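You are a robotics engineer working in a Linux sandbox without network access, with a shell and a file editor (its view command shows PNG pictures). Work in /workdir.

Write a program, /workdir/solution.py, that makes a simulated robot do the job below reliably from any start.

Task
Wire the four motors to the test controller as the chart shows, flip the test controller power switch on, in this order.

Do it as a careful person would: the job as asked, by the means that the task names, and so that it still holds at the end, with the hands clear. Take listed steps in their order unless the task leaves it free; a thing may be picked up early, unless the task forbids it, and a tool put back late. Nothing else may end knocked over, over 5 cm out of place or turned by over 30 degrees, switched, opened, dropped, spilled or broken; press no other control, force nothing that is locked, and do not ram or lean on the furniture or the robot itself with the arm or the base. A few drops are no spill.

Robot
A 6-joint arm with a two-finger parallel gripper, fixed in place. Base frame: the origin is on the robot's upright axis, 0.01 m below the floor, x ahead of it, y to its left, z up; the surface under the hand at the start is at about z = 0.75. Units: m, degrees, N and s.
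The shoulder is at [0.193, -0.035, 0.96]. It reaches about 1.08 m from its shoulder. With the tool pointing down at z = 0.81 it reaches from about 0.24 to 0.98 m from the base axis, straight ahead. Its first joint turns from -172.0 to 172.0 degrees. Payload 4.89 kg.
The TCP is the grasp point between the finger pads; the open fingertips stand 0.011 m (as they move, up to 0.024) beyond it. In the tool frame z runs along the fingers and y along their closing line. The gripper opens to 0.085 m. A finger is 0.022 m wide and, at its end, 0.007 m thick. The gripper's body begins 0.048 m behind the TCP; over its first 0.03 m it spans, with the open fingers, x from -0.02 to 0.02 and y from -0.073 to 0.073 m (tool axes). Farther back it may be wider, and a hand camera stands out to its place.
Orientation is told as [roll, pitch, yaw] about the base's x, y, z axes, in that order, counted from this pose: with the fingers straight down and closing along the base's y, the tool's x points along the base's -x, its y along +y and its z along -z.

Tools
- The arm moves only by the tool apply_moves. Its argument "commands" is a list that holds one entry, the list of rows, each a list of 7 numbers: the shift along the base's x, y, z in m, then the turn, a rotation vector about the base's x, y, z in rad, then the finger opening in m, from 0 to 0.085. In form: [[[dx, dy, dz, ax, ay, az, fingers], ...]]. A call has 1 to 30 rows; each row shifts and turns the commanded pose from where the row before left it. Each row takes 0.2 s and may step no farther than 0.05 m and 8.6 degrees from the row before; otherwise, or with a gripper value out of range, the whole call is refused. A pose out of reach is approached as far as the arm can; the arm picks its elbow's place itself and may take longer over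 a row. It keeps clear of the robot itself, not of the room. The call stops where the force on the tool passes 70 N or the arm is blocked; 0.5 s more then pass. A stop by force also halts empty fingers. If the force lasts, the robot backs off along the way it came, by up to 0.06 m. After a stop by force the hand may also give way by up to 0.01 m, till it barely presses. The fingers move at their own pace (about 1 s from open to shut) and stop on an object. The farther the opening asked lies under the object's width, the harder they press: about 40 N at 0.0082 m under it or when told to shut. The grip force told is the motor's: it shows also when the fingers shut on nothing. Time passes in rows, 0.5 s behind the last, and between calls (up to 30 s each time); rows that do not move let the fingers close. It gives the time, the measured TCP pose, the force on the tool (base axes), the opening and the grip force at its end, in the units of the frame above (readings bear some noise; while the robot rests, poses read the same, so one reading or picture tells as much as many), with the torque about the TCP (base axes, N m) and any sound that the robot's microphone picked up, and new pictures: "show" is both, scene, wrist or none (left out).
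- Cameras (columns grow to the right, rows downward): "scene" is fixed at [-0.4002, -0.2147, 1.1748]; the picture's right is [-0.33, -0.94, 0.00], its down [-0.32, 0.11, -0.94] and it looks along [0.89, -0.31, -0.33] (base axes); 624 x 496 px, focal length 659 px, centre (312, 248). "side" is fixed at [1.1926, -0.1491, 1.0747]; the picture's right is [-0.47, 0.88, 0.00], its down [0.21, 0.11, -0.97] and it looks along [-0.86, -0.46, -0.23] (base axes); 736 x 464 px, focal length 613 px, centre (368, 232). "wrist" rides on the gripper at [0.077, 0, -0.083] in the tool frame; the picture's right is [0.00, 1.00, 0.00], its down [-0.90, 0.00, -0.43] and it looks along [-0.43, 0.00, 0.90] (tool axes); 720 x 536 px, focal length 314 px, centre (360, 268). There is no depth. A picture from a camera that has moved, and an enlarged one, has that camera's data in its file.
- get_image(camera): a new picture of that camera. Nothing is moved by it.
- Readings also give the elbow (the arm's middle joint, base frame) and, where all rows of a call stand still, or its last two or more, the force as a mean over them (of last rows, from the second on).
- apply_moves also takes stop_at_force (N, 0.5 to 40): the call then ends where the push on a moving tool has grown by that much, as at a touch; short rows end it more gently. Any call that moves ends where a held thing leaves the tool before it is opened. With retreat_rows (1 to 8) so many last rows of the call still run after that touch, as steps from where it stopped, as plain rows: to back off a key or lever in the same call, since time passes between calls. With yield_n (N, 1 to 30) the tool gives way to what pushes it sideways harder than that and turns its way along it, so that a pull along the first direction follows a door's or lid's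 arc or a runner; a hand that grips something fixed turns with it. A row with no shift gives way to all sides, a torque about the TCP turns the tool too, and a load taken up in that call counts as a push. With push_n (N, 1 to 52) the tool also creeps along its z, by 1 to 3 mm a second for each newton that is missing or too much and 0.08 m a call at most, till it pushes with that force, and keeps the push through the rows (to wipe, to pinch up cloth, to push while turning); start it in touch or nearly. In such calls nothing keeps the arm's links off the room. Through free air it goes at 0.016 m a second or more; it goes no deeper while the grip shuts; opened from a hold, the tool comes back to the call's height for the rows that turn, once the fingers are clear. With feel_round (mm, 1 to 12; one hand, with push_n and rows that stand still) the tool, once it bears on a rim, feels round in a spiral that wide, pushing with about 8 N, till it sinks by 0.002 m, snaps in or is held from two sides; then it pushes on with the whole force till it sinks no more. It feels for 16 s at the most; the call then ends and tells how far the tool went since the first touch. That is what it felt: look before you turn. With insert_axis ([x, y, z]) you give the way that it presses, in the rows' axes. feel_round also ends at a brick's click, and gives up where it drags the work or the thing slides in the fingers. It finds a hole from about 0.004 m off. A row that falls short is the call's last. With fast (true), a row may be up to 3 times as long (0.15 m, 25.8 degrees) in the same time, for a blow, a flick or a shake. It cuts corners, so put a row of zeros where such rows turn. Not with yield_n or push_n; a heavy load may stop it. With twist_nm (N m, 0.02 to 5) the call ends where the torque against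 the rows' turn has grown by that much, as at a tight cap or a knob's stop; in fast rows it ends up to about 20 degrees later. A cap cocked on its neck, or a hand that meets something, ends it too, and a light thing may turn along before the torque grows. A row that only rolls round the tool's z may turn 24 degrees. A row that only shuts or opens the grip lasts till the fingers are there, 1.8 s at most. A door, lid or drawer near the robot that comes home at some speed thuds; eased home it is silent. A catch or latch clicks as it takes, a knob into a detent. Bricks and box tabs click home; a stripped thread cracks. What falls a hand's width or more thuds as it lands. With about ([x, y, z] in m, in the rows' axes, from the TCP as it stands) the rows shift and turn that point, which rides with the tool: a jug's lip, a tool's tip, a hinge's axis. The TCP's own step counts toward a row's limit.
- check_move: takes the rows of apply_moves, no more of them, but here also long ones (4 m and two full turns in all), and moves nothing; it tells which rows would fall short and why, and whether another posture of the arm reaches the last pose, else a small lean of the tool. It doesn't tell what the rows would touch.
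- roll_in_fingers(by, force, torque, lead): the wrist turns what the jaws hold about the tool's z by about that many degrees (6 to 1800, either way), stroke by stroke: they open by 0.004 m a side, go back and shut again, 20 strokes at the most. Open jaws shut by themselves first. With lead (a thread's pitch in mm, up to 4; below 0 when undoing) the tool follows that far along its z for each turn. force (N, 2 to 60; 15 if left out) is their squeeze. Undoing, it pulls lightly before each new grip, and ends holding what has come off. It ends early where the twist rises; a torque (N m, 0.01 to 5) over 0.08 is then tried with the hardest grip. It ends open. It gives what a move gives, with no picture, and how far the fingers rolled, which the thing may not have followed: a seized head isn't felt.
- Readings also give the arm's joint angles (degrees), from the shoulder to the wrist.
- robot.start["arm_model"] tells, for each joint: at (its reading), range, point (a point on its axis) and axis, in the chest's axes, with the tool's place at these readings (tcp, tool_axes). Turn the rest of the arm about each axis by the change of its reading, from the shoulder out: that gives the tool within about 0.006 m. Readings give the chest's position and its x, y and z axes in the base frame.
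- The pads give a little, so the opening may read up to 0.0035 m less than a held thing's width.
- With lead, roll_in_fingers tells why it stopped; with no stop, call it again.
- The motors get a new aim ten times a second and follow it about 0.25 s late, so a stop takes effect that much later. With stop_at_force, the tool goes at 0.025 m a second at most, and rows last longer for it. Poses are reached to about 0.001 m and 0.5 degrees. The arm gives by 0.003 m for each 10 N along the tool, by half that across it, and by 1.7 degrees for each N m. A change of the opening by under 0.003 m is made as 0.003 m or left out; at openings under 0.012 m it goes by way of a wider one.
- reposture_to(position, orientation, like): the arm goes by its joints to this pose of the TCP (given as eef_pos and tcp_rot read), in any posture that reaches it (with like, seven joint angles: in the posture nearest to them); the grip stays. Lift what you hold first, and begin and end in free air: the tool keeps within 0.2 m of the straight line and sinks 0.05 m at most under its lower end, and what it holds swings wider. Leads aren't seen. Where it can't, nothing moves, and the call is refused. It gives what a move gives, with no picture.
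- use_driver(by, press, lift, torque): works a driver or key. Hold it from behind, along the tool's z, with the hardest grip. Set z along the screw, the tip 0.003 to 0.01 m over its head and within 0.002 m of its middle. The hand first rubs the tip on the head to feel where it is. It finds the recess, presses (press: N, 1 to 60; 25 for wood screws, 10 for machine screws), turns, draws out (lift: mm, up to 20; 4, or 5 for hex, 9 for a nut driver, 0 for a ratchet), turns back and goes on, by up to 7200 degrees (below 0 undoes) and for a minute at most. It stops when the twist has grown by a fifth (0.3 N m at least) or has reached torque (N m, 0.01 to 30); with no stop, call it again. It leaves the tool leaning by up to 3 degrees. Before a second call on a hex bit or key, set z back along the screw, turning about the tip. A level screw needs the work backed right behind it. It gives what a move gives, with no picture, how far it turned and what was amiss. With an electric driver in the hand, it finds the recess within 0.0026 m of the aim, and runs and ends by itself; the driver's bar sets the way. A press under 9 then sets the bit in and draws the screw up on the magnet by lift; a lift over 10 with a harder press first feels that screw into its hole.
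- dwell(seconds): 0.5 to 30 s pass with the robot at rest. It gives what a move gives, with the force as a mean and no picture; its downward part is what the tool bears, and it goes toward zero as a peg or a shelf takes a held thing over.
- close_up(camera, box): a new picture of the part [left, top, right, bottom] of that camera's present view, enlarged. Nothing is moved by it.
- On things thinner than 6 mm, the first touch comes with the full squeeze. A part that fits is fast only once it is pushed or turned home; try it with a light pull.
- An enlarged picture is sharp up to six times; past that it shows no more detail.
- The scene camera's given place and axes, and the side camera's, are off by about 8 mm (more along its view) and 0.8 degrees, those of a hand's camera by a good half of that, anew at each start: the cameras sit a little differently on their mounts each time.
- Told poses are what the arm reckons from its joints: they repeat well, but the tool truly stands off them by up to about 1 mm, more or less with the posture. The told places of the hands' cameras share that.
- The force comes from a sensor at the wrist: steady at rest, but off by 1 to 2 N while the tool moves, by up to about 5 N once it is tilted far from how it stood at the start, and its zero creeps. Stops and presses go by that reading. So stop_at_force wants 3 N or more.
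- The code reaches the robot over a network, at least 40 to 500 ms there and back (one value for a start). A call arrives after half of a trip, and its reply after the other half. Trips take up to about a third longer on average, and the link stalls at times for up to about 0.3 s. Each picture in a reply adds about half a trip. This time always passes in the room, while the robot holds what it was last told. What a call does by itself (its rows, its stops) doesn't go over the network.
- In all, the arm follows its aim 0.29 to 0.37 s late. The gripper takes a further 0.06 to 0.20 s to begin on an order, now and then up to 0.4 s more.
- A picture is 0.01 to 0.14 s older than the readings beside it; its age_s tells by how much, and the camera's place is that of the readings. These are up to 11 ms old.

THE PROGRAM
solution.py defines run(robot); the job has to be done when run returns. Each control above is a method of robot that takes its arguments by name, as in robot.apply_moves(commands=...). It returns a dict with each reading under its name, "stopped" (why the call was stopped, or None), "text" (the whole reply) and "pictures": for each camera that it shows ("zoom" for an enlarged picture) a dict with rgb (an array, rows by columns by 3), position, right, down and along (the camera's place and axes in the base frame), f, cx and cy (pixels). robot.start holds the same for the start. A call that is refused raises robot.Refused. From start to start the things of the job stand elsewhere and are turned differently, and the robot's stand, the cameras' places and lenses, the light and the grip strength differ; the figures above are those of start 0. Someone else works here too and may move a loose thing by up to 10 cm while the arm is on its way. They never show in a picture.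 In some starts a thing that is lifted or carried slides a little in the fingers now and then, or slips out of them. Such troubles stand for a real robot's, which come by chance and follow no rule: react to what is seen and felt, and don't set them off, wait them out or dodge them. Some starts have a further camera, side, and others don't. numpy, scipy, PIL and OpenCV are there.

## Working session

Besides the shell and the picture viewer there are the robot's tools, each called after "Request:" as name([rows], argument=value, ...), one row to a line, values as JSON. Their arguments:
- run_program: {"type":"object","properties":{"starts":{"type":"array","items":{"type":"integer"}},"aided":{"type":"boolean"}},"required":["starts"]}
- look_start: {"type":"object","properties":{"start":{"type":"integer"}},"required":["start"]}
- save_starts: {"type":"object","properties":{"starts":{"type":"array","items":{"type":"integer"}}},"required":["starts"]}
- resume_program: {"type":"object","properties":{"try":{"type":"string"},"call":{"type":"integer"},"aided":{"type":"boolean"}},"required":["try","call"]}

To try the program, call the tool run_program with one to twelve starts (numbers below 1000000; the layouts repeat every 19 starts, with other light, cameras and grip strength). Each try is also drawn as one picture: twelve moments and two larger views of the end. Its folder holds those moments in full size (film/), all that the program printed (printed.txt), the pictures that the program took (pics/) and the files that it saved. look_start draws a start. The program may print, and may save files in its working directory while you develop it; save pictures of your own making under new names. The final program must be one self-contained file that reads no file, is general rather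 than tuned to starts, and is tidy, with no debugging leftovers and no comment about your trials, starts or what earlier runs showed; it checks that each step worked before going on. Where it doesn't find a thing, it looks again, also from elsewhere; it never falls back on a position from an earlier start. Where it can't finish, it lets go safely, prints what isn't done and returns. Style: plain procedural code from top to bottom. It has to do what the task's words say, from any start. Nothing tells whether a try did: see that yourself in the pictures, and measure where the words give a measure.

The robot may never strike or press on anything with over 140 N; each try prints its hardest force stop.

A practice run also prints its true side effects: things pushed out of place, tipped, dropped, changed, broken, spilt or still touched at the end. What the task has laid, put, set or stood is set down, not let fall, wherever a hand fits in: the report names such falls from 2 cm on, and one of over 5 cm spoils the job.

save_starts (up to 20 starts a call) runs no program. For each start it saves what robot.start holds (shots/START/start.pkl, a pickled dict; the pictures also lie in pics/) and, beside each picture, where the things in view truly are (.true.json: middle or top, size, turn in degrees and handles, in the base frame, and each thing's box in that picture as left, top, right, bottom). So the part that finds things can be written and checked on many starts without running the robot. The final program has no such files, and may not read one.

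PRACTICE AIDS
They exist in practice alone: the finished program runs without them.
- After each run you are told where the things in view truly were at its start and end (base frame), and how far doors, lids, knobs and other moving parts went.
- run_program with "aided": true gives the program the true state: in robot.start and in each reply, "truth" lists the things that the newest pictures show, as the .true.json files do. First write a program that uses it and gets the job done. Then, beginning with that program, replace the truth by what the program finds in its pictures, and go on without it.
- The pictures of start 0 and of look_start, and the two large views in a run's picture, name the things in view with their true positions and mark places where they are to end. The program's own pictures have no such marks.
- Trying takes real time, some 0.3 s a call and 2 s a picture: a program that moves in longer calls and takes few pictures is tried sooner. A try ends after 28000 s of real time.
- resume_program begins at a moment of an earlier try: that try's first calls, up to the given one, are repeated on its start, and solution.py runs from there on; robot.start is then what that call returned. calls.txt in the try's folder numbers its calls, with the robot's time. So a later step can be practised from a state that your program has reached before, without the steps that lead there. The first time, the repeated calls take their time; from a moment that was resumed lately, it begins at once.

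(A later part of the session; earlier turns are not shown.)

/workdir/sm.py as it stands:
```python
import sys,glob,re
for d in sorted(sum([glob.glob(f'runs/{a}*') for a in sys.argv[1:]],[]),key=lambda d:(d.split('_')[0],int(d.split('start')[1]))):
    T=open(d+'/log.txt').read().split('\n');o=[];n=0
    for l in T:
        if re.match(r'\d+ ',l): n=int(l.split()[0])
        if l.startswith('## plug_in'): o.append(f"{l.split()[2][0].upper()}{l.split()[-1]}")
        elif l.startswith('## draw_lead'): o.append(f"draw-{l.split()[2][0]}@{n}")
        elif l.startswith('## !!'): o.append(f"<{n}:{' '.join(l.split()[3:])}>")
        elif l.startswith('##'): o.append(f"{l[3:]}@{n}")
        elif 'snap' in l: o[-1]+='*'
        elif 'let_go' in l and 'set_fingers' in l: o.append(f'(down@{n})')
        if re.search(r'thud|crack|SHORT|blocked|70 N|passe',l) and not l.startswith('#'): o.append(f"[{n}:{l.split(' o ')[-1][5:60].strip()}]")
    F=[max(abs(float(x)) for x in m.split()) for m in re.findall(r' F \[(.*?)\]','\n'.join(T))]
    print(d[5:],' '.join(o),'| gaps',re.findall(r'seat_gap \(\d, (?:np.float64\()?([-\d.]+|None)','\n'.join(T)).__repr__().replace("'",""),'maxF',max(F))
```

```bash
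cd /workdir && sed -n 480,930p main.py
```

```text
        if behind.sum() < 50:
            return None
        labels = cv2.connectedComponents(cv2.dilate(masks[colour], disc(0.015 * view.f)))[1][rows, columns][behind]
        lines[colour] = points[behind][labels == np.bincount(labels).argmax()]
    corners = cv2.boxPoints(cv2.minAreaRect(np.concatenate(list(lines.values())).astype(np.float32) * 1000))
    along = max(corners[1] - corners[0], corners[2] - corners[1], key=np.linalg.norm)
    along = along / np.linalg.norm(along) * np.sign(along[0])
    ends = []
    for colour, points in lines.items():
        across, up = points @ along, points @ [along[1], -along[0]]
        left = across < (across.min() + across.max()) / 2
        for leg in (left, ~left):
            if leg.sum() < 10:
                return None
            ends.append((np.median(across[leg & (up > up[leg].max() - 0.02)]), colour))
    order = [colour for _, colour in sorted(ends)]
    distinct = np.diff(sorted(place for place, _ in ends)).min() > 0.012
    return order if distinct and set(order[2:6]) == set(COLOURS) else None


def read_chart(job):
    """Read the wiring from one place after another, until two readings agree."""
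    readings = []
    for x, y, pitch in ((0.05, 0.04, -25), (-0.05, 0.04, -25), (0, -0.02, -15), (0.15, 0.04, -30), (-0.12, 0.0, -25),
                        (0, 0.1, -35)):
        if travel(job, make_pose([x, y, 0.31], FACING, pitch), WIDE):
            order = chart_colours(wide_view(job), job.wood)
            if order and order in readings:
                return order
            readings.append(order)
    raise RuntimeError("the wiring chart could not be read")


# ---------------------------------------------------------------- finding plugs and leads

def outside(view, pose, corners, pixels):
    """How many pixels each of the pixels lies outside the outline of a convex part."""
    sides = ConvexHull(project(view, out_of(pose, corners))).equations
    return (pixels @ sides[:, :2].T + sides[:, 2]).max(axis=1)


def solid_parts(masks, colour, radius):
    """The colour's mask, closed over the places where other leads cross it."""
    others = np.max([masks[other] for other in COLOURS if other != colour], axis=0)
    closed = cv2.morphologyEx(masks[colour], cv2.MORPH_CLOSE, disc(radius))
    return masks[colour] | (closed & cv2.dilate(others, disc(max(radius / 4, 2))))


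def body_outline(view, masks, colour, near, within):
    """The outline pixels of the plug body that shows nearest to a place, or None."""
    scale = pixels_per_metre(view, near)
    solid = cv2.morphologyEx(solid_parts(masks, colour, 0.004 * scale), cv2.MORPH_CLOSE, disc(0.0006 * scale))
    thick = cv2.distanceTransform(solid, cv2.DIST_L2, 5) > 0.0048 * scale
    if not thick.any():
        return None
    labels, pixels = ndimage.label(thick)[0], np.argwhere(thick)
    distances = np.linalg.norm(pixels[:, ::-1] - project(view, near), axis=1)
    if distances.min() > within * scale:
        return None
    away = cv2.distanceTransform((labels != labels[tuple(pixels[distances.argmin()])]).astype(np.uint8), cv2.DIST_L2, 5)
    contours = cv2.findContours(solid & (away < 0.0066 * scale), cv2.RETR_EXTERNAL, cv2.CHAIN_APPROX_NONE)[0]
    outline = max(contours, key=len)[:, 0].astype(float)
    return outline[::max(len(outline) // 150, 1)]


def fit_pose(misfit, start, prior, slack, tolerance):
    """The pose with the least misfit in pixels, held near the prior; values without slack stay as they are."""
    free = np.asarray(slack) > 0
    slack = np.asarray(slack, float)[free]

    def pose_at(values):
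        pose = prior.copy()
        pose[free] += values * slack
        return pose

    def residuals(values):
        errors = misfit(pose_at(values)) / tolerance
        return np.append(np.sign(errors) * np.sqrt(np.log1p(errors ** 2)), values)

    result = least_squares(residuals, (start - prior)[free] / slack, method="lm", max_nfev=300)
    return pose_at(result.x), result.cost


def fit_body(view, outline, prior, slack):
    """The plug pose whose body fills the outline, and the share of the outline that agrees with it."""
    corners = body_corners()
    scale = pixels_per_metre(view, prior[:3])

    def misfit(pose):
        return outside(view, pose, corners, outline) + 0.5

    pose = prior.copy()
    middle = on_plane(view, (outline.min(axis=0) + outline.max(axis=0)) / 2, prior[2])
    pose[:2] = np.where(np.asarray(slack[:2]) > 0, middle[:2], prior[:2])
    for tolerance in (0.0015, 0.0004):
        pose, _ = fit_pose(misfit, pose, prior, slack, max(tolerance * scale, 0.8))
    return pose, float(np.mean(np.abs(misfit(pose)) < max(0.0007 * scale, 1.7)))


def share(view, mask, pose, points):
    return float(sample(mask, project(view, out_of(pose, points))).mean())


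def body_share(view, mask, pose):
    return share(view, mask, pose, lattice(np.linspace(-0.011, 0.011, 8), (-0.005, 0, 0.005), (0.004,)))


def is_covered(view, masks, colour, pose):
    """Whether another lead shows across the plug."""
    points = lattice(np.linspace(-0.012, 0.021, 23), np.linspace(-0.005, 0.005, 7), (0.003,))
    return sum(share(view, masks[other], pose, points) for other in COLOURS if other != colour) > 0.03


def lying_plug(view, masks, colour, near):
    """The pose of a plug that lies about there, with a score for how well body, white tip and tail show."""
    outline = body_outline(view, masks, colour, near, 0.01)
    if outline is None:
        return None, 0.0
    tip = lattice((0.017, 0.019, 0.021), (-0.004, 0, 0.004), (0.003,))
    tail = lattice((-0.018, -0.021, -0.024, -0.027), (-0.001, 0.001), (0.0,))
    best, best_score = None, 0.0
    for yaw in (0, 45, 90, 135):
        pose, agreement = fit_body(view, outline, make_pose(near, yaw), [0.05, 0.05, 0, 180, 0, 0])
        for turned in (pose, make_pose(pose[:3], pose[3] + 180)):
            score = (2 * agreement + 0.5 * share(view, masks["white"], turned, tip)
                     + 0.5 * share(view, masks[colour], turned, tail))
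            if score > best_score:
                best, best_score = turned, score
    return best, best_score


def loose_plugs(view, masks, colour, region, seated):
    """The poses of the colour's plugs that lie in the given region of the map."""
    pixels = project(view, MAP)
    solid = solid_parts(masks, colour, 0.004 * pixels_per_metre(view, [view.place[0], 0.15, 0]))
    depth = sample(cv2.distanceTransform(solid, cv2.DIST_L2, 5), pixels, 1) / pixels_per_metre(view, MAP) * region
    taken = [on_plane(view, project(view, seated_pose(socket)[:3]), MAP[0, 0, 2]) for socket in seated]
    for place in taken:
        depth[np.linalg.norm(MAP - place, axis=2) < 0.017] = 0
    found = []
    while depth.max() > 0.0055 and len(found) < 5:
        cell = np.unravel_index(depth.argmax(), depth.shape)
        depth[np.linalg.norm(MAP - MAP[cell], axis=2) < 0.02] = 0
        found.append(lying_plug(view, masks, colour, on_plane(view, pixels[cell], BODY_HALF[2])))
    plugs = []
    for pose, score in sorted(found, key=lambda item: -item[1]):
        if score > 1.3 and all(np.linalg.norm(pose[:2] - other[:2]) > 0.015 for other in plugs + taken):
            plugs.append(pose)
    return plugs[:2 - len(seated)]


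def hanging_height(distance):
    """The height of a lead's middle so far along it from a plug that sits in a socket."""
    return np.interp(distance, [0.0, 0.03, 0.13, 0.18], [SOCKET_Z, 0.032, 0.007, 0.002])


def trace_lead(view, distances, plug):
    """Points along the lead, LINK apart, from this plug on: the smooth line of its length that keeps nearest to it."""
    stride, turns = LINK / 2, np.radians([-34, -20, -8, 0, 8, 20, 34])
    lines = out_of(plug, [[[TAIL_END, 0, 0]]])
    headings, costs = np.radians([plug[3] + 180]), np.zeros(1)
    for run in np.arange(stride, LEAD_LENGTH + stride / 2, stride):
        parents = np.repeat(np.arange(len(lines)), len(turns))
        headings = (headings[:, None] + turns).ravel()
        points = lines[parents, -1] + stride * np.column_stack([np.cos(headings), np.sin(headings), 0 * headings])
        points[:, 2] = hanging_height(run if plug[2] > SOCKET_Z / 2 else run + 0.13)
        astray = sample(distances, project(view, points), 1, beyond=1e3) / pixels_per_metre(view, points)
        costs = (costs[:, None] + 3 * turns ** 2).ravel() + np.minimum(astray, 0.005) / 0.002
        order = np.argsort(costs)
        states = np.round(np.column_stack([points[:, :2] / CELL, headings / 0.25])) @ [1e6, 1e3, 1]
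        best = order[np.sort(np.unique(states[order], return_index=True)[1])[:250]]
        lines = np.concatenate([lines[parents[best]], points[best, None]], axis=1)
        headings, costs = headings[best], costs[best]
    return lines[0, ::2]


def leads_on_top(view, masks, distances, path):
    """Where other leads lie across this one, as index along the path and colour."""
    marks = np.arange(0, len(path) - 1, 0.1)
    pixels = project(view, np.column_stack([np.interp(marks, range(len(path)), values) for values in path.T]))
    hidden = sample(distances, pixels, 1) > 1.2
    return sorted({(round(mark), colour) for colour in COLOURS
                   for mark in marks[hidden & (sample(masks[colour], pixels) > 0)]})


def likely_end(points):
    """A plug's pose at the far end of a lead's points, for a lead of which no plug shows."""
    end = points[np.linalg.norm(points - points.mean(axis=0), axis=1).argmax()]
    inward = points[np.linalg.norm(points - end, axis=1) < 0.06].mean(axis=0) - end
    return make_pose(out_of(make_pose(end, bearing(inward)), [BODY_HALF[0], 0, 0]), bearing(-inward))


def find_leads(job, view):
    """Each lead's loose ends, its hanging parts and the bench that it covers.  Sockets seen empty are struck off."""
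    masks, pixels = colour_masks(view.rgb, job.wood), project(view, MAP)
    knob = project(view, SWITCH_PIVOT + lattice((-0.02, 0.02), (-0.008, 0.008), (0.005, 0.032)))
    cv2.fillConvexPoly(masks["red"], cv2.convexHull(knob.astype(np.int32)), 0)
    for socket in sorted(job.seated):
        pose = seated_pose(socket)
        in_view = body_share(view, np.ones_like(masks["red"]), pose) == 1
        if in_view and body_share(view, masks[job.wiring[socket]], pose) < 0.35:
            job.seated.discard(socket)
    leads, maps = {}, [sample(masks[colour], pixels) for colour in COLOURS]
    labels = cv2.connectedComponents(cv2.dilate(np.max(maps, axis=0), disc(0.02 / CELL)))[1]
    for colour, seen in zip(COLOURS, maps):
        if seen.sum() < 40:
            continue
        region = labels == np.bincount(labels[seen > 0]).argmax()
        seated = [socket for socket in sorted(job.seated) if job.wiring[socket] == colour]
        plugs = loose_plugs(view, masks, colour, region, seated) if len(seated) < 2 else []
        points = MAP[region & (seen > 0)]
        distances = (cv2.distanceTransform(1 - masks[colour], cv2.DIST_L2, 5)
                     - np.minimum(cv2.distanceTransform(masks[colour], cv2.DIST_L2, 5), 2) / 2)
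        known = plugs + [seated_pose(socket) for socket in seated] or [likely_end(points)]
        paths = [trace_lead(view, distances, plug) for plug in known]
        loose = list(zip(plugs, paths)) + [(None, paths[0][::-1])] * (len(plugs) + len(seated) < 2)
        ends = [SimpleNamespace(plug=plug, path=path, under=leads_on_top(view, masks, distances, path),
                                covered=plug is None or is_covered(view, masks, colour, plug)) for plug, path in loose]
        leads[colour] = SimpleNamespace(colour=colour, seated=seated, plugs=plugs, ends=ends, points=points,
                                        hanging=[point for path in paths for point in path if point[2] > 0.01])
    return leads


# ---------------------------------------------------------------- room for the hand

def equipment_boxes():
    """Boxes that stand on the bench, as x, y, yaw, half length, half width and height."""
    boxes = [[0, -0.036, 0, 0.116, 0.036, 0.065], [0, -0.036, 0, 0.137, 0.011, 0.006],
             [*SWITCH_PIVOT[:2], 0, 0.022, 0.012, 0.098]]
    for x in SOCKET_X[list(MOTORS)]:
        boxes += [[x, -0.036, 0, 0.028, 0.036, 0.021], [x, -0.006, 0, 0.013, 0.006, 0.047],
                  [x, -0.032, 0, 0.022, 0.022, 0.062], [x, -0.032, 0, 0.015, 0.015, 0.079]]
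    return boxes


def obstacles(leads, but_plug=None, but_lead=None):
    boxes = equipment_boxes()
    for lead in leads.values():
        for plug in lead.plugs + [seated_pose(socket) for socket in lead.seated]:
            if plug is not but_plug:
                boxes.append([*plug[:2], plug[3], 0.022, BODY_HALF[1], plug[2] + BODY_HALF[1]])
        if lead is not but_lead:
            boxes += [[x, y, 0, 0.005, 0.005, z + 0.002] for x, y, z in lead.hanging]
    return np.array(boxes)


def hand_points(opening):
    """Points on the underside of the fingers, their links, the palm and the camera."""
    inner, across = opening / 2, np.linspace(-1, 1, 5)
    parts = [lattice(0.011 * across, (inner, inner + 0.007), (0.0,)),
             lattice(0.009 * across, (inner + 0.014,), (0.005,)),
             lattice(0.0195 * across, (inner, inner + 0.016), (0.038,)),
             lattice(0.02 * across, (0.0, 0.02, 0.04), (0.072,)),
             lattice((-0.105, -0.085, -0.065, -0.04, 0.04), (0.0, 0.025), (0.092,))]
    for y, z in np.linspace([inner + 0.031, 0.044], [0.067, 0.09], 7):
        parts.append(lattice((-0.014, 0.0, 0.014), (y,), (z,)))
    points = np.concatenate(parts)
    return np.concatenate([points, points * [1, -1, 1]])


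def clearance(boxes, pose, points):
    """The least gap between the boxes and the points of a hand at that pose; below zero where they meet."""
    boxes = boxes[np.linalg.norm(boxes[:, :2] - pose[:2], axis=1) < boxes[:, 3] + 0.16]
    points = out_of(pose, points)
    x, y = points[:, :1] - boxes[:, 0], points[:, 1:2] - boxes[:, 1]
    cos, sin = np.cos(np.radians(boxes[:, 2])), np.sin(np.radians(boxes[:, 2]))
    beside = np.maximum(np.abs(x * cos + y * sin) - boxes[:, 3], np.abs(y * cos - x * sin) - boxes[:, 4])
    return float(np.maximum(beside, points[:, 2:] - boxes[:, 5]).min(initial=0.05))


def reachable_turn(job, pose):
    """The pose with the wrist wound so that it can be reached from above, or None."""
    nearest = FACING + wrap(pose[3] - FACING)
    for yaw in (nearest, nearest - 360 * np.sign(nearest - FACING)):
        turned = make_pose(pose[:3], yaw, *pose[4:])
        if in_reach(job, turned) and in_reach(job, at_height(turned, TRAVEL_Z)):
            return turned
    return None


def plug_grasp(job, plug, pitch=LEAN, roll=0.0):
    place = out_of(make_pose(plug[:3], plug[3]), [-GRIP_SETBACK, 0, 0])
    corner = np.abs(np.sin(np.radians([pitch, roll]))) @ [0.011, 0.019]
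    height = max(GRIP_Z, corner + 0.0018, plug[2] - 0.005)
    return reachable_turn(job, make_pose([*place[:2], height], plug[3], pitch, roll))


def roomy_grasp(job, boxes, plug, socket, room):
    """The grasp that best suits the socket, of those that are in reach and leave the hand so much room; or None."""
    least, most = job.leans[socket]
    best = min(max(LEAN, least + 4), most - 4)
    pitches = sorted({best, LEAN, 0.0, -12.0, -18.0, -26.0}, key=lambda pitch: abs(pitch - best))
    for pitch, roll in [(pitch, 0) for pitch in pitches] + [(0, roll) for roll in (9, -9, 17, -17)]:
        grasp = plug_grasp(job, plug, pitch, roll)
        if grasp is not None and clearance(boxes, grasp, hand_points(AROUND_PLUG)) > room:
            return grasp
    return None


def would_snag(leads, end, index, start, goal):
    """Whether moving this point of the lead would lift a plugged lead that lies on it into the fingers' way."""
    way = np.linspace(start[:2], goal[:2], 30)
    for crossing, colour in end.under:
        if colour in leads and leads[colour].seated:
            lifted = abs(crossing - index) * LINK < np.linalg.norm(end.path[crossing, :2] - goal[:2]) + 0.08
            if lifted and cKDTree(leads[colour].points[:, :2]).query(way[2:])[0].min() < 0.012:
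                return True
    return False


def socket_for(job, lead, end):
    """The lead's free socket; of two, the one on this end's side."""
    free = [socket for socket, colour in enumerate(job.wiring) if colour == lead.colour and socket not in job.seated]
    return free[0] if end.path[0, 0] < end.path[-1, 0] else free[-1]


def setbacks(job, colour, place, radius):
    """How often work on this lead has failed near that place."""
    return sum(name == colour and np.linalg.norm(where[:2] - place[:2]) < radius for name, where in job.failures)


# ---------------------------------------------------------------- drawing a plug into the open by its lead

def lead_grasps(job, leads, lead, path):
    """Places where the fingers fit round the lead, as cost, index along the path and hand pose, best first."""
    boxes, hand = obstacles(leads), hand_points(AROUND_LEAD)
    foreign = np.concatenate([other.points for other in leads.values() if other is not lead] + [np.ones((1, 3))])
    grasps = []
    for index in range(2, len(path) - 3):
        if path[index, 2] > 0.008:
            continue
        yaw = bearing(path[index - 1] - path[index + 1])
        near = np.abs(into(make_pose(path[index], yaw), foreign))
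        crowding = max(0.004 - np.maximum(near[:, 0] - 0.011, near[:, 1] - 0.015).min(), 0.0)
        options = []
        for turn, roll in product((0, 180), (0, 10, -10)):
            pose = reachable_turn(job, make_pose([*path[index, :2], 0.001], yaw + turn, 0, roll))
            room = -1.0 if pose is None else clearance(boxes, pose, hand)
            if room > 0.003:
                options.append((0.01 * abs(roll) + abs(pose[3] - FACING) / 9000 - 5 * min(room, 0.008), pose))
        if options:
            cost, pose = min(options, key=lambda option: option[0])
            cost += 0.5 * LINK * abs(index - 3) + 25 * crowding + 0.1 * setbacks(job, lead.colour, pose, 0.02)
            grasps.append((cost, index, pose))
    return sorted(grasps, key=lambda grasp: grasp[0])


def trailed_chains(chain, shifts):
    """How a chain of points comes to lie when its last point is drawn over the bench by each of the shifts."""
    lengths = np.linalg.norm(np.diff(chain, axis=0), axis=1)
    chains = np.repeat(chain[None], len(shifts), axis=0)
    for _ in range(25):
        chains[:, -1] += shifts / 25
        for index in reversed(range(len(lengths))):
            link = chains[:, index] - chains[:, index + 1]
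            stretch = np.linalg.norm(link, axis=1, keepdims=True) / max(lengths[index], 1e-6)
            chains[:, index] = chains[:, index + 1] + link / np.maximum(stretch, 1.0)
    return chains


def shoved_end(path, index, shift):
    """How far out the path's first end may get when this point is shifted: a lead is stiff enough to be pushed."""
    along = (path[0] - path[index])[:2] / max(np.linalg.norm((path[0] - path[index])[:2]), 1e-6)
    rigid = np.clip((0.25 - index * LINK) / 0.15, 0, 1)
    return path[0, :2] + rigid * shift + (1 - rigid) * along * max(shift @ along, 0)


def near_edge(place):
    """How far a lead's end there lies beyond the part of the bench where it is safe from falling."""
    return max(abs(place[0]) - 0.38, 0) + max(place[1] - 0.255, 0)


def stray_cost(place):
    """How badly a place lies outside the open middle of the bench, between the sockets and the edge."""
    return max(abs(place[0]) - 0.25, 0) + 6 * max(place[1] - 0.22, 0) + 2 * max(0.1 - place[1], 0)


def resting_cost(job, plug, boxes, hand, foreign):
    """How awkward a plug that lay there would be to pick up."""
    grasp = plug_grasp(job, plug)
    if grasp is None:
        return 0.6 + stray_cost(plug) + abs(plug[0])
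    return (stray_cost(plug) + 0.15 * (reach_margin(job, grasp) < 0.03)
            + 12 * (0.02 - min(clearance(boxes, grasp, hand), 0.02))
            + 3 * (0.03 - min(foreign.query(plug[:2])[0], 0.03)))


def other_leads(leads, lead):
    points = [other.points[:, :2] for other in leads.values() if other is not lead]
    return cKDTree(np.concatenate(points + [np.ones((1, 2))]))


def has_slack(lead, place, from_loose_end):
    """Whether the point so far along the lead can be taken to that place without tugging at a seated plug."""
    tails = [out_of(seated_pose(socket), [TAIL_END, 0, 0]) for socket in lead.seated]
    return all(np.linalg.norm(place[:2] - tail[:2]) < LEAD_LENGTH - from_loose_end - 0.035 for tail in tails)


def pinning_cost(leads, end, index, chain, socket):
    """How much of the lead would still have to be drawn out from under plugged leads, once it lay like the chain."""
    worst = 0.0
    for crossing, colour in end.under:
        single = SimpleNamespace(path=end.path, under=[(crossing, colour)])
        if would_snag(leads, single, -2, end.path[0], SOCKETS[socket] + STAGE):
            moved = np.linalg.norm(chain[1] - end.path[0, :2]) if crossing < index else 0.0
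            left = crossing * LINK + 0.055 - moved
            worst = max(worst, 0.1 + 2 * left if left > 0 else 0.0)
    return worst


def plan_drawing(job, leads, lead, end):
    """Where to take the lead and where to draw it so that the end's plug, seen or not, comes to lie free; or None."""
    path, socket = end.path, socket_for(job, lead, end)
    boxes, foreign = obstacles(leads, end.plug), other_leads(leads, lead)
    open_hand, shut_hand = hand_points(AROUND_PLUG), hand_points(AROUND_LEAD)
    head = make_pose(3 * path[0] - 2 * path[1], bearing(path[0] - path[1])) if end.plug is None else end.plug
    shifts = np.array([[length * np.cos(angle), length * np.sin(angle)]
                       for length in (0.04, 0.07, 0.1, 0.14, 0.19, 0.25) for angle in np.arange(16) * np.pi / 8])
    plans, tried = [], []
    for cost, index, grasp in lead_grasps(job, leads, lead, path):
        if len(tried) == 7 or any(abs(index - other) < 3 for other in tried):
            continue
        tried.append(index)
        for shift, chain in zip(shifts, trailed_chains(np.vstack([head[:2], path[:index + 1, :2]]), shifts)):
            goal = make_pose([*(grasp[:2] + shift), GRIP_Z], grasp[3])
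            far_end = path[-1] if lead.seated else shoved_end(path[::-1], len(path) - 1 - index, shift)
            if (not 0.07 < goal[1] < 0.22 or not has_slack(lead, goal, index * LINK)
                    or near_edge(far_end) > near_edge(path[-1])
                    or near_edge(shoved_end(path, index, shift)) > near_edge(path[0])
                    or np.linalg.norm(chain[0] - head[:2]) < 0.025
                    or not (in_reach(job, goal) and in_reach(job, at_height(goal, TRAVEL_Z)))
                    or clearance(boxes, goal, shut_hand) < 0.005):
                continue
            trailed = make_pose([*chain[0], BODY_HALF[2]], bearing(chain[0] - chain[1]))
            outcomes = [trailed] + [shifted(head, *shift)] * (index * LINK < 0.06)
            total = cost + 0.4 * np.linalg.norm(shift) + 0.5 * would_snag(leads, end, index, grasp, goal)
            total += max(resting_cost(job, outcome, boxes, open_hand, foreign) for outcome in outcomes)
            total += 0.2 * abs(trailed[0] - SOCKET_X[socket]) + pinning_cost(leads, end, index, chain, socket)
            total += max(stray_cost(far_end) - stray_cost(path[-1]), 0)
            plans.append((total, grasp, goal))
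    return min(plans, key=lambda plan: plan[0])[1:] if plans else None


def safe_height(boxes, route, lowest):
    """The least height, from `lowest` up, at which the hand passes along the route."""
    hand = hand_points(2 * BODY_HALF[1])
    poses = np.concatenate([np.linspace(a, b, 2 + int(np.linalg.norm((b - a)[:2]) / 0.008 + abs(b - a)[3] / 10))
                            for a, b in zip(route, route[1:])])
    for height in np.arange(lowest, TRAVEL_Z, 0.006):
        if all(clearance(boxes, at_height(pose, height), hand) > 0.002 for pose in poses):
            return height
```

```bash
cd /workdir && sed -n 930,1400p main.py
```

```text
            return height
    return TRAVEL_Z


def give_slack(job, start):
    """Go part of the way back, so that no lead is taut round the fingers when they let go."""
    back = (start - job.aim) * [1, 1, 0, 1, 0, 0]
    move(job, [job.aim + back * min(0.08 / max(np.linalg.norm(back[:2]), 1e-3), 0.7)], step=0.02, guard=12.0)


def draw_lead(job, leads, lead, end, grasp, goal):
    """Pinch the lead on the bench and draw it to the goal; higher up if its end may hang at the bench's edge."""
    if not travel(job, at_height(grasp, HOVER_Z), AROUND_LEAD):
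        raise RuntimeError("the lead is out of reach")
    view = close_view(job, grasp[:3], 0.12)
    rows, columns = np.nonzero(colour_masks(view.rgb, job.wood)[lead.colour])
    level = make_pose(grasp[:3], grasp[3])
    seen = into(level, on_plane(view, np.column_stack([columns, rows]), 0.003))
    seen = seen[(np.abs(seen[:, 0]) < 0.008) & (np.abs(seen[:, 1]) < 0.009)]
    if len(seen) < 100:
        raise RuntimeError("the lead is no longer where it was seen")
    grasp = make_pose(out_of(level, [0, np.median(seen[:, 1]), 0]), *grasp[3:])
    if clearance(np.array(equipment_boxes()), grasp, hand_points(AROUND_LEAD)) < 0.001:
        raise RuntimeError("there is no room to take the lead")
    move(job, [at_height(grasp, 0.025)], step=0.015)
    move(job, [at_height(grasp, 0.006)], guard=6.0)
    move(job, [at_height(grasp, -0.002)], step=0.001, guard=4.0, pressing=True)
    touch = hand_pose(job)[2]
    if touch > 0.007:
        raise RuntimeError("something lies in the fingers' way")
    move(job, [at_height(grasp, touch + 0.0005 - AROUND_LEAD / 2 * abs(np.sin(np.radians(grasp[5]))))], pressing=True)
    if not 0.0008 < set_fingers(job, SHUT) < 0.0065:
        raise RuntimeError("the fingers missed the lead")
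    height = safe_height(obstacles(leads, end.plug, lead), [grasp, goal], 0.018 + near_edge(end.path[0]))
    route = find_route(job, [at_height(grasp, height)], at_height(goal, height), [goal])
    if route is None or not move(job, route, step=0.02, guard=6.0):
        give_slack(job, grasp)
        raise RuntimeError("the lead could not be drawn all the way")
    set_fingers(job, AROUND_LEAD)


# ---------------------------------------------------------------- plugging in

def pick_plug(job, leads, lead, plug, socket):
    """Look at the plug from close by, take it, and return its pose in the hand as it should then be."""
    boxes = obstacles(leads, plug)
    if not travel(job, at_height(roomy_grasp(job, boxes, plug, socket, 0.003), HOVER_Z), AROUND_PLUG):
        raise RuntimeError("the plug is out of reach")
    view = close_view(job, plug[:3], 0.11)
    masks = colour_masks(view.rgb, job.wood)
    outline = body_outline(view, masks, lead.colour, plug[:3], 0.01)
    if outline is None:
        raise RuntimeError("the plug is no longer where it was seen")
    fits = [fit_body(view, outline, make_pose([*plug[:2], z], plug[3], 0, roll), [0.02, 0.02, 0.0008, 30, 2, 2])
            for z, roll in ((BODY_HALF[2], 0), (BODY_HALF[1], 90))]
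    seen, agreement = max(fits, key=lambda fit: fit[1])
    if agreement < 0.45:
        raise RuntimeError("the plug does not lie as it was seen")
    if is_covered(view, masks, lead.colour, seen):
        raise RuntimeError("another lead lies across the plug")
    grasp = roomy_grasp(job, boxes, seen, socket, 0.0015)
    if grasp is None or abs(grasp[3] - job.aim[3]) > 30:
        raise RuntimeError("there is no room to take the plug")
    move(job, [at_height(grasp, grasp[2] + 0.022)], step=0.015)
    if not move(job, [grasp], step=0.004, guard=6.0) and hand_pose(job)[2] > grasp[2] + 0.003:
        raise RuntimeError("something lies in the fingers' way")
    hand = hand_pose(job)
    set_fingers(job, SHUT)
    return make_pose(into(hand, seen[:3]) * [1, 0, 1], 0, seen[4] - hand[4])


def holds_plug(job):
    return abs(job.reply["opening"] - 2 * BODY_HALF[1]) < 0.002


def sharp_edges(view, pixels, normals, reach):
    """The pixels moved along their normals to the strongest change of colour, and which of them found one."""
    steps = np.arange(-reach, reach + 0.25, 0.5)
    lines = pixels[:, None] + steps[:, None] * normals[:, None]
    smooth = cv2.GaussianBlur(view.rgb.astype(np.float32), (0, 0), 0.9)
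    change = sum(np.gradient(sample(smooth[..., channel], lines, 1), axis=1) ** 2 for channel in range(3))
    peak = steps[change.argmax(axis=1)]
    weights = change ** 2 * (np.abs(steps - peak[:, None]) <= 2) + 1e-9
    found = (change.max(axis=1) > 4.0) & (np.abs(peak) < reach - 1)
    return pixels + normals * (weights @ steps / weights.sum(axis=1))[:, None], found


def outline_samples(view, pose, corners):
    points = project(view, out_of(pose, corners))
    hull, pixels, normals = ConvexHull(points), [], []
    for (a, b), side in zip(points[hull.simplices], hull.equations):
        count = int(np.linalg.norm(b - a) / 4)
        pixels += [a + (b - a) * (step + 0.5) / count for step in range(count)]
        normals += [side[:2]] * count
    return np.array(pixels), np.array(normals)


def held_plug(job, view, colour, expected):
    """The pose of the held plug in the hand.  The pads fix its sides, but it may slide or tip between them."""
    hand = hand_pose(job)
    view = SimpleNamespace(**{**vars(view), "place": into(hand, view.place), "axes": axes_of(hand).T @ view.axes})
    masks = colour_masks(view.rgb, job.wood)
    outline = body_outline(view, masks, colour, expected[:3], 0.012)
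    if outline is None or not holds_plug(job):
        raise RuntimeError("the plug is not in the fingers")
    slack = [0.004, 0.001, 0.001, 0.5, 4, 0]
    pose, agreement = fit_body(view, outline, expected, slack)
    if agreement < 0.45 or is_covered(view, masks, colour, pose):
        raise RuntimeError("the plug does not sit cleanly in the fingers")
    scale, body, tip = pixels_per_metre(view, pose[:3]), body_corners(), tip_corners()
    tail = lattice((-0.013, -0.04), (0.0045, -0.0045), (0.004, -0.008))
    for reach in (0.0012 * scale, 0.0006 * scale):
        pixels, normals = outline_samples(view, pose, body)
        top = on_plane(view, pixels, pose[2] + 0.006)
        at_pads = (np.abs(top[:, 0]) < 0.0125) & (np.abs(top[:, 1] - pose[1]) > 0.007)
        body_edges, found = sharp_edges(view, pixels, normals, reach)
        body_edges = body_edges[found & ~at_pads & (outside(view, pose, tail, pixels) > 0)]
        pixels, normals = outline_samples(view, pose, tip)
        tip_edges, found = sharp_edges(view, pixels, normals, reach)
        tip_edges = tip_edges[found & (outside(view, pose, body, pixels) > 5)]
        pose, _ = fit_pose(lambda p: np.append(outside(view, p, body, body_edges), outside(view, p, tip, tip_edges)),
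                           pose, expected, slack, 0.8)
    return pose


def offering_pose(job, held, socket, gap):
    """The hand pose that holds the plug's tip as level as reach allows, so far in front of the socket's mouth."""
    pose = make_pose(SOCKETS[socket] + [0, gap, 0], FACING, np.clip(-held[4], *job.leans[socket]))
    return make_pose(out_of(pose, -out_of(held, [TIP_END, 0, 0])), *pose[3:])


def fit_to_insert(job, held, socket):
    """Whether the plug is held firmly and straight enough, and stands far enough out of the fingers to go home."""
    home = offering_pose(job, held, socket, -TIP_LENGTH)
    return abs(home[4] + held[4]) < 4 and 0.0125 < home[1] < 0.027 and -0.003 < held[2] < 0.014


def carry(job, leads, lead, plug, goal):
    """Carry the held plug low over the bench, turning it only where the hand is clear of the equipment."""
    start = job.aim
    clear = shifted(start, y=max(min(0.09, goal[1]) - start[1], 0.0))
    if not in_reach(job, at_height(clear, CARRY_Z)):
        clear = shifted(clear, x=-0.05 * np.sign(clear[0]))
    route = find_route(job, [at_height(start, CARRY_Z), at_height(clear, CARRY_Z)], at_height(goal, CARRY_Z))
    if route is None:
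        raise RuntimeError("there is no way to carry the plug")
    height = safe_height(obstacles(leads, plug, lead), [start] + route, CARRY_Z)
    if not move(job, [at_height(pose, height) for pose in [start] + route], step=0.03, guard=6.0):
        if not holds_plug(job):
            raise RuntimeError("the plug slipped out")
        give_slack(job, start)
        raise RuntimeError("the lead caught on something")


def free_spot(job, leads, lead, plug):
    """A hand pose near the present one at which the held plug can be laid down and taken up again."""
    boxes, hand, foreign = obstacles(leads, plug), hand_points(AROUND_PLUG), other_leads(leads, lead)
    spots = []
    for x, y in product(job.aim[0] + np.arange(-0.12, 0.121, 0.02), np.arange(0.09, 0.23, 0.02)):
        spot = make_pose([x, y, BODY_HALF[2]], job.aim[3])
        if has_slack(lead, spot, 0.0):
            cost = resting_cost(job, spot, boxes, hand, foreign) + 0.5 * np.linalg.norm(spot[:2] - job.aim[:2])
            spots.append((cost, make_pose([x, y, CARRY_Z], job.aim[3], LEAN)))
    return min(spots, key=lambda item: item[0])[1] if spots else job.aim


def lay_flat(job, leads, lead, plug):
    """Tip a plug that was taken lying on its narrow side, so that it settles on a broad one."""
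    spot = free_spot(job, leads, lead, plug)
    carry(job, leads, lead, plug, spot)
    boxes, hand = np.array(equipment_boxes()), hand_points(AROUND_PLUG)
    job.tip_side = -job.tip_side
    for roll in (45 * job.tip_side, -45 * job.tip_side):
        tipped = make_pose([*spot[:2], 0.018], spot[3], 0, roll)
        if in_reach(job, tipped) and clearance(boxes, tipped, np.vstack([hand, hand + [0, 0, 0.1]])) > 0.015:
            move(job, [at_height(tipped, HOVER_Z), tipped], step=0.01, guard=6.0)
            set_fingers(job, AROUND_PLUG)
            move(job, [at_height(tipped, 0.07), at_height(spot, TRAVEL_Z)], step=0.02)
            return
    raise RuntimeError("there is no room to tip the plug")


def mouth_offset(view, socket):
    """Where this view shows the socket's mouth off its place, so that errors common to plug and socket drop out."""
    xs, zs = np.meshgrid(np.arange(-90, 91) * 1e-4, np.arange(-65, 66) * 1e-4)
    pixels = project(view, SOCKETS[socket] + np.stack([xs, 0 * xs, zs], axis=-1))
    pattern = np.pad(np.zeros((63, 123), np.float32), 10, constant_values=1)
    scores = cv2.matchTemplate(sample(view.rgb.astype(np.float32).min(axis=2), pixels, 1), pattern,
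                               cv2.TM_CCOEFF_NORMED)
    _, score, _, (column, row) = cv2.minMaxLoc(scores)
    if score < 0.6:
        return np.zeros(3)
    return np.array([column - scores.shape[1] // 2, 0, row - scores.shape[0] // 2]) * 1e-4


def tip_depth(job, held):
    return -out_of(hand_pose(job), out_of(held, [TIP_END, 0, 0]))[1]


def press_home(job, colour, socket, held, touching):
    """Press harder step by step, through the give of the arm, till the plug snaps in; then ease off."""
    home = False
    for depth in (0.015, 0.0185, 0.0215):
        finished = move(job, [shifted(touching, y=-depth)] * 2, step=0.002, pressing=True)
        home = any(sound in str(job.reply.get("heard")) for sound in ("snap", "click"))
        if home or not finished or np.linalg.norm(job.reply["force"]) > 50:
            break
    move(job, [shifted(job.aim, y=hand_pose(job)[1] - job.aim[1] - 0.0005)], step=0.003, pressing=True)
    if not home:
        held = held_plug(job, close_view(job, seated_pose(socket)[:3], 0.07), colour, held)
        home = tip_depth(job, held) > TIP_LENGTH - 0.0012
    return home


def leave_socket(job):
    set_fingers(job, AROUND_PLUG)
    move(job, [shifted(job.aim, y=0.003, z=0.014)], step=0.007)


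def insert(job, colour, socket, held):
    """Line the plug up by sight, feel whether its tip enters, and press it home; False if it needs a new grip."""
    for x, z in ((0, 0), (0, 0.0015), (0, -0.0015), (0.0015, 0), (-0.0015, 0), (0, 0.003), (0, -0.003)):
        if not move(job, [offering_pose(job, held, socket, 0.014)] * 2, step=0.02, guard=8.0):
            raise RuntimeError("the way to the socket is blocked" if holds_plug(job) else "the plug slipped out")
        view = close_view(job, SOCKETS[socket] + [0, 0.028, 0], 0.08)
        held = held_plug(job, view, colour, held)
        if not fit_to_insert(job, held, socket):
            return False
        touching = shifted(offering_pose(job, held, socket, 0.0), *(mouth_offset(view, socket) + [x, 0, z + SAG]))
        move(job, [shifted(touching, y=0.004)], step=0.004)
        move(job, [shifted(touching, y=-0.0065)] * 2, step=0.002, pressing=True)
        if not holds_plug(job):
            raise RuntimeError("the plug slipped out")
        if tip_depth(job, held) > 0.0007:
            home = press_home(job, colour, socket, held, touching)
            if home or tip_depth(job, held) > 0.003:
                job.seated.add(socket)
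                leave_socket(job)
                if not home:
                    check_seats(job, [socket])
                return True
        move(job, [shifted(touching, y=0.006)], step=0.004)
    return False


def plug_in(job, leads, lead, plug, socket):
    """Take the plug and insert it.  One that is held askew is laid down in the open, to be taken anew."""
    held = pick_plug(job, leads, lead, plug, socket)
    upright = abs(job.aim[5]) < 3
    if upright and abs(job.reply["opening"] - 2 * BODY_HALF[2]) < 0.0015:
        lay_flat(job, leads, lead, plug)
        return
    if not (holds_plug(job) if upright else job.reply["opening"] > 0.012):
        raise RuntimeError("the fingers did not close on the plug alone")
    if upright:
        stages = [offering_pose(job, held, socket, gap) for gap in (0.085, 0.07, 0.055, 0.04, 0.025)]
        stage = next((pose for pose in stages if in_reach(job, at_height(pose, HOVER_Z))), stages[-1])
        carry(job, leads, lead, plug, stage)
        held = held_plug(job, close_view(job, out_of(job.aim, held[:3]), 0.075), lead.colour, held)
        if fit_to_insert(job, held, socket) and insert(job, lead.colour, socket, held):
            return
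    spot = free_spot(job, leads, lead, plug)
    carry(job, leads, lead, plug, make_pose(spot[:3], spot[3], np.clip(-held[4], -30, 15), job.aim[5]))
    let_go(job)


def let_go(job):
    """Set down whatever the fingers hold, away from the sockets, and open them."""
    if job.opening != SHUT:
        return
    holding = job.reply["opening"] > 0.002
    if holding and job.aim[2] > 0.012:
        if job.aim[1] < 0.06 and abs(job.aim[3] - FACING) < 10:
            move(job, [shifted(job.aim, y=0.06 - job.aim[1])], step=0.01, guard=15.0)
        boxes, hand = np.array(equipment_boxes()), hand_points(AROUND_PLUG)
        heights = [z for z in np.arange(GRIP_Z, job.aim[2], 0.004) if clearance(boxes, at_height(job.aim, z), hand) > 0]
        if heights:
            move(job, [at_height(job.aim, heights[0])], step=0.003, guard=5.0)
    set_fingers(job, AROUND_PLUG if job.reply["opening"] > 0.008 else AROUND_LEAD)


def seat_gap(job, view, masks, socket):
    """How far the plug's body stands off its socket, or None if there is no plug of the right colour."""
    pose = seated_pose(socket)
    outline = body_outline(view, masks, job.wiring[socket], pose[:3], 0.005)
    if outline is None:
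        return None
    seen, agreement = fit_body(view, outline, pose, [0.001, 0.01, 0.0001, 1, 1, 0])
    gap = seen[1] - pose[1]
    return gap if agreement > 0.45 and -0.003 < gap < TIP_LENGTH else None


def press_again(job, socket, gap):
    """Take a new grip on a plug that sits part way in its socket, and press it home."""
    plug = shifted(seated_pose(socket), y=gap)
    grasp = make_pose(plug[:3] + [0, GRIP_SETBACK + 0.002, -0.005], FACING, np.clip(LEAN, *job.leans[socket]))
    above = shifted(grasp, z=0.02)
    beside = shifted(above, x=0.0 if in_reach(job, at_height(grasp, TRAVEL_Z)) else -0.03 * np.sign(grasp[0]))
    if travel(job, beside, AROUND_PLUG) and move(job, [above, grasp], step=0.005, guard=6.0):
        set_fingers(job, SHUT)
        try:
            if holds_plug(job):
                held = make_pose(into(grasp, plug[:3]), 0, -grasp[4])
                press_home(job, job.wiring[socket], socket, held, shifted(grasp, y=TIP_LENGTH - gap))
        finally:
            leave_socket(job)


def check_seats(job, sockets):
    """Look at these sockets from close by, and press loose plugs again.  True if all were home."""
    home = True
    for socket in sockets:
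        places = [make_pose([part * SOCKET_X[socket], y, TRAVEL_Z], FACING, pitch)
                  for part in (1.0, 0.8, 0.6) for y, pitch in ((0.0, LEAN), (0.03, -18))]
        if not any(in_reach(job, place) and travel(job, place, WIDE) for place in places):
            raise RuntimeError("a socket can't be looked at")
        view = close_view(job, seated_pose(socket)[:3], 0.1)
        gap = seat_gap(job, view, colour_masks(view.rgb, job.wood), socket)
        if gap is None:
            job.seated.discard(socket)
        elif gap > 0.002:
            press_again(job, socket, gap)
        home = home and gap is not None and gap <= 0.002
    return home


def open_tasks(job, leads):
    """Loose ends as lead, end and whether its plug can be taken as it lies, in the order to see to them.

    Leads near the sockets come first, as the others would come to lie over them; a lead once begun is finished.
    A plug wedged at the equipment is freed first.  Then the motor's end goes in, which draws the other end along.
    """
    tasks = []
    for lead in leads.values():
        begun = bool(lead.seated) or job.turns[-1:] == [lead.colour]
        rank = (0.5 * (lead.points[:, 1].mean() + lead.points[:, 1].min()) - 0.3 * begun
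                + 0.1 * max(job.turns.count(lead.colour) - 5, 0))
        rank += 0.05 * any(colour in leads and not leads[colour].seated for end in lead.ends for _, colour in end.under)
        for end in lead.ends:
            socket = socket_for(job, lead, end)
            ready = not (end.covered or setbacks(job, lead.colour, end.plug, 0.012) > 1
                         or would_snag(leads, end, -2, end.plug, SOCKETS[socket] + STAGE)
                         or roomy_grasp(job, obstacles(leads, end.plug), end.plug, socket, 0.003) is None)
            wedged = not ready and end.path[0, 1] < 0.04
            tasks.append(((rank, not wedged, socket not in MOTORS), lead, end, ready))
    return [task[1:] for task in sorted(tasks, key=lambda task: task[0])]


def survey(job):
    """Look over the leads, from further places too while a plug is missing."""
    best, best_count = {}, -1
    for x, y in ((0, 0), (0.14, -0.04), (-0.14, -0.04), (0, 0.06)):
        if travel(job, shifted(OVERVIEW, x, y), WIDE):
            leads = find_leads(job, wide_view(job))
            count = sum(len(lead.plugs) + len(lead.seated) for lead in leads.values())
            if count > best_count:
                best, best_count = leads, count
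            if count == len(SOCKETS):
                break
    return best


def advance(job, leads):
    """Plug in one plug, or draw one into the open.  A step that fails is noted, and the hand is freed."""
    for lead, end, ready in open_tasks(job, leads):
        plan = None if ready else plan_drawing(job, leads, lead, end)
        if ready or plan:
            job.turns.append(lead.colour)
            try:
                if ready:
                    plug_in(job, leads, lead, end.plug, socket_for(job, lead, end))
                else:
                    draw_lead(job, leads, lead, end, *plan)
            except RuntimeError as trouble:
                print(f"{lead.colour} lead: {trouble}; looking again")
                job.failures.append((lead.colour, end.plug if ready else plan[0]))
                let_go(job)
            return True
    return False


def brushing_past(leads):
    """The leads as though none hung or lay in the way: they give, so the hand may touch them where it has to."""
    for lead in leads.values():
        lead.hanging = []
        for end in lead.ends:
            end.covered, end.under = end.plug is None, []
    return leads


def wire_motors(job):
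    idle = 0
    for _ in range(60):
        leads = survey(job)
        if len(job.seated) == len(SOCKETS):
            if check_seats(job, range(len(SOCKETS))):
                return
            idle += 1
        elif not (advance(job, leads) or advance(job, brushing_past(leads))):
            job.failures.clear()
            idle += 1
        if idle > 5:
            break
    raise RuntimeError("not every plug could be brought home")


# ---------------------------------------------------------------- the power switch

def switch_knob(job):
    """Where the switch's red knob is; it leans towards -x when the power is on."""
    for y, pitch in ((0.0, LEAN), (0.03, -20)):
        if travel(job, make_pose([SWITCH_PIVOT[0], y, 0.135], FACING, pitch), WIDE):
            view = close_view(job, SWITCH_PIVOT + [0, 0, 0.018], 0.09)
            rows, columns = np.nonzero(colour_masks(view.rgb, job.wood)["red"])
            points = on_plane(view, np.column_stack([columns, rows]), SWITCH_PIVOT[1], axis=1)
            points = points[np.linalg.norm(points - SWITCH_PIVOT - [0, 0, 0.02], axis=1) < 0.02]
            if len(points) > 200:
                return points.mean(axis=0)
    raise RuntimeError("the power switch was not found")


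def switch_on(job):
    """Push the knob over with the side of the shut fingers, a little farther each time that it stays off."""
    for overtravel in (0.001, 0.004, 0.008, 0.012, None):
        knob = switch_knob(job)
        if knob[0] < SWITCH_PIVOT[0] - 0.005:
            return
        if overtravel is None:
            break
        start = make_pose([knob[0] + 0.028, knob[1], SWITCH_PIVOT[2] + 0.017], FACING)
        end = shifted(start, x=SWITCH_PIVOT[0] + 0.003 - overtravel - start[0])
        if travel(job, at_height(start, TRAVEL_Z), SHUT) and set_fingers(job, SHUT) < 0.002:
            if move(job, [start], step=0.01, guard=6.0):
                move(job, [end], step=0.002, guard=min(15.0 + 2500 * overtravel, 40.0), pressing=True)
            move(job, [shifted(job.aim, x=0.008), at_height(shifted(job.aim, x=0.008), TRAVEL_Z)], step=0.015)
    raise RuntimeError("the power switch did not go over")


def run(robot):
    job = SimpleNamespace(robot=robot, reply=robot.start, frame=np.zeros(6), mount=np.zeros(6), aim=None,
                          opening=WIDE, leans=None, wood=None, wiring=None, seated=set(), turns=[], failures=[],
                          tip_side=1)
    job.aim = hand_pose(job)
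    try:
        find_equipment(job)
        job.leans = [socket_leans(job, socket) for socket in range(len(SOCKETS))]
        measure_wood(job)
        job.wiring = read_chart(job)
        wire_motors(job)
        switch_on(job)
        print("All four motors are wired and the controller is on.")
    except (RuntimeError, robot.Refused) as trouble:
        print(f"Not done: {trouble}. {len(job.seated)} of {len(SOCKETS)} plugs are in; the power is not switched on.")
        let_go(job)
    if job.wood is not None:
        travel(job, OVERVIEW, WIDE)
```

```bash
cd /workdir && python3 sm.py 018 | head -120; awk 'length>120{print FILENAME": "FNR}' main.py; python3 - <<'E'
import ast,re
src=open('/workdir/main.py').read()
t=ast.parse(src)
names=[n.name for n in t.body if isinstance(n,ast.FunctionDef)]
for n in t.body:
    if isinstance(n,ast.Assign):
        for x in ast.walk(n.targets[0]):
            if isinstance(x,ast.Name): names.append(x.id)
for n in names:
    c=len(re.findall(r'\b'+n+r'\b',src))
    if c<2: print('unused',n)
E
python3 -m pyflakes main.py 2>&1 | head
```

```text
018_start208 B0* B3 FAULT drop [42.3 100.0 36.0 | -55.2 -11.7 0.1]@71 <73:the plug slipped out> (down@74) B3* draw-r@102 R6 FAULT drop [190.1 38.8 31.9 | -90.1 -6.0 0.1]@130 <132:the plug slipped out> (down@133) R6* draw-r@161 R5* draw-g@201 G7 FAULT side@228 <231:the plug slipped out> (down@232) G7* draw-g@259 G4* Y1 FAULT drop [-149.4 152.9 35.9 | -126.9 -5.8 0.1]@308 <310:the plug slipped out> (down@311) Y1 FAULT drop [-189.2 38.5 30.5 | -90.0 -5.4 -0.0]@327 <329:the plug slipped out> (down@330) Y1* Y2* | gaps [0.1, 0.2, -0.0, -0.2, -0.4, -0.2, -0.3, -0.3] maxF 24.2
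018_start213 draw-b@39 B0 FAULT drop [-250.7 137.6 36.0 | -122.0 -5.4 -0.0]@65 <67:the plug slipped out> (down@68) B0* B3 FAULT drop [-26.9 38.8 31.7 | -90.1 -5.7 -0.0]@107 <109:the plug slipped out> (down@110) B3* R6* draw-r@161 R5 FAULT side@188 <191:the plug slipped out> (down@192) R5* G7* draw-g@242 G4 FAULT drop [15.5 139.1 35.8 | -121.4 -5.4 0.1]@268 <270:the plug slipped out> (down@271) G4 FAULT drop [27.0 38.3 31.9 | -90.1 -5.9 0.0]@287 <289:the plug slipped out> (down@290) G4* Y1* Y2* | gaps [-0.4, -0.1, -0.4, -0.7, -0.5, -0.5, -0.5, -0.6] maxF 23.1
018_start214 B0 FAULT drop [-316.8 50.5 35.7 | -131.2 -12.0 -0.1]@47 <49:the plug slipped out> (down@50) B0 (down@69) B0* B3 FAULT drop [-27.4 39.1 31.8 | -89.9 -6.3 -0.0]@108 <110:the plug slipped out> (down@111) B3 FAULT side@126 <129:the plug slipped out> (down@130) B3* draw-y@157 Y1 <183:the plug slipped out> (down@184) Y1 (down@200) Y1* Y2 FAULT drop [53.0 109.9 36.2 | -50.9 -5.4 0.1]@237 <239:the plug slipped out> (down@240) Y2* R6* draw-r@291 R5 FAULT drop [80.9 39.6 31.8 | -90.0 -6.5 -0.0]@319 <321:the plug slipped out> (down@322) R5* G7* G4* | gaps [-0.6, -0.2, -0.2, -0.6, -0.4, -0.3, 0.1, 0.3] maxF 22.0
018_start215 draw-b@38 draw-b@55 B0* B3 FAULT drop [39.1 117.5 36.0 | -50.4 -5.4 0.0]@104 <106:the plug slipped out> (down@107) B3* R6 FAULT drop [189.7 39.1 31.2 | -89.9 -0.1 0.0]@146 <148:the plug slipped out> (down@149) R6* R5* Y1 FAULT side@210 <213:the plug slipped out> (down@214) draw-y@218 Y1* draw-y@258 Y2* G7 FAULT drop [227.0 168.5 36.0 | -55.8 -5.5 0.1]@307 <309:the plug slipped out> (down@310) G7 FAULT drop [270.1 38.8 31.9 | -90.0 -6.1 0.0]@326 <328:the plug slipped out> (down@329) G7* G4* | gaps [-0.1, -0.4, -0.2, -0.5, -0.3, -0.2, -0.1, -0.2] maxF 21.5
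018_start216 draw-b@38 B0* B3* Y1 FAULT drop [-182.4 100.1 35.9 | -129.3 -5.7 -0.0]@110 <112:the plug slipped out> (down@113) Y1* Y2 FAULT drop [-81.0 39.0 31.3 | -90.0 -6.1 0.0]@152 <154:the plug slipped out> (down@155) Y2* R6* draw-r@206 R5 FAULT side@233 <236:the plug slipped out> (down@237) R5* G7* G4 FAULT drop [-38.1 151.8 36.0 | -139.6 -5.2 -0.1]@296 <298:the plug slipped out> (down@299) draw-g@304 G4 FAULT drop [27.0 38.8 31.5 | -90.1 -6.1 0.1]@332 <334:the plug slipped out> (down@335) G4* | gaps [-0.4, -0.2, -0.1, -0.5, -0.3, -0.2, -0.0, 0.2] maxF 20.5
018_start217 draw-y@38 Y1 FAULT drop [-168.4 100.0 36.2 | -81.7 -7.2 -0.0]@64 <66:the plug slipped out> (down@67) Y1 (down@86) Y1* Y2 FAULT drop [-81.9 39.6 31.6 | -90.1 -6.5 -0.1]@125 <127:the plug slipped out> (down@128) Y2 FAULT side@143 <146:the plug slipped out> (down@147) Y2* draw-b@174 B0* B3 FAULT drop [32.0 111.0 36.0 | -54.4 -5.4 -0.0]@223 <225:the plug slipped out> (down@226) B3* R6* draw-r@277 R5 FAULT drop [80.7 38.9 31.9 | -90.1 -6.0 0.1]@305 <307:the plug slipped out> (down@308) R5* G7* G4* | gaps [-0.7, -0.2, -0.2, -0.4, -0.4, -0.1, -0.2, 0.1] maxF 23.5
018_start218 R6* R5 FAULT drop [-37.6 100.1 36.1 | -150.1 -6.0 -0.0]@70 <72:the plug slipped out> (down@73) R5 <87:the plug slipped out> (down@88) R5* B0 FAULT drop [-269.2 38.5 31.4 | -90.0 -5.6 0.0]@127 <129:the plug slipped out> (down@130) B0* B3 FAULT side@168 <171:the plug slipped out> (down@172) B3* Y1* Y2 FAULT drop [41.2 149.2 35.8 | -44.8 -5.9 -0.0]@231 <233:the plug slipped out> (down@234) Y2* G7 FAULT drop [270.6 38.9 32.7 | -90.0 -3.0 0.0]@273 <275:the plug slipped out> (down@276) G7* G4* | gaps [-0.3, 0.1, -0.2, -0.3, -0.6, -0.5, -0.6, -0.8] maxF 21.3
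018_start219 R6 FAULT drop [160.4 99.8 35.9 | -43.0 0.1 -0.0]@48 <50:the plug slipped out> (down@51) R6* draw-r@79 R5 FAULT drop [82.1 39.2 31.3 | -90.0 -5.4 0.0]@107 <109:the plug slipped out> (down@110) R5* B0* draw-b@161 B3 FAULT side@188 <191:the plug slipped out> (down@192) B3* Y1* Y2 FAULT drop [35.8 170.4 36.0 | -37.6 -5.8 -0.0]@251 <253:the plug slipped out> (down@254) Y2 FAULT drop [-80.4 39.0 30.8 | -89.9 -8.3 0.1]@270 <272:the plug slipped out> (down@273) Y2* G7* G4* | gaps [-0.1, 0.0, -0.4, -0.5, -0.5, -0.5, -0.1, -0.4] maxF 21.2
python3.13: No module named pyflakes
```

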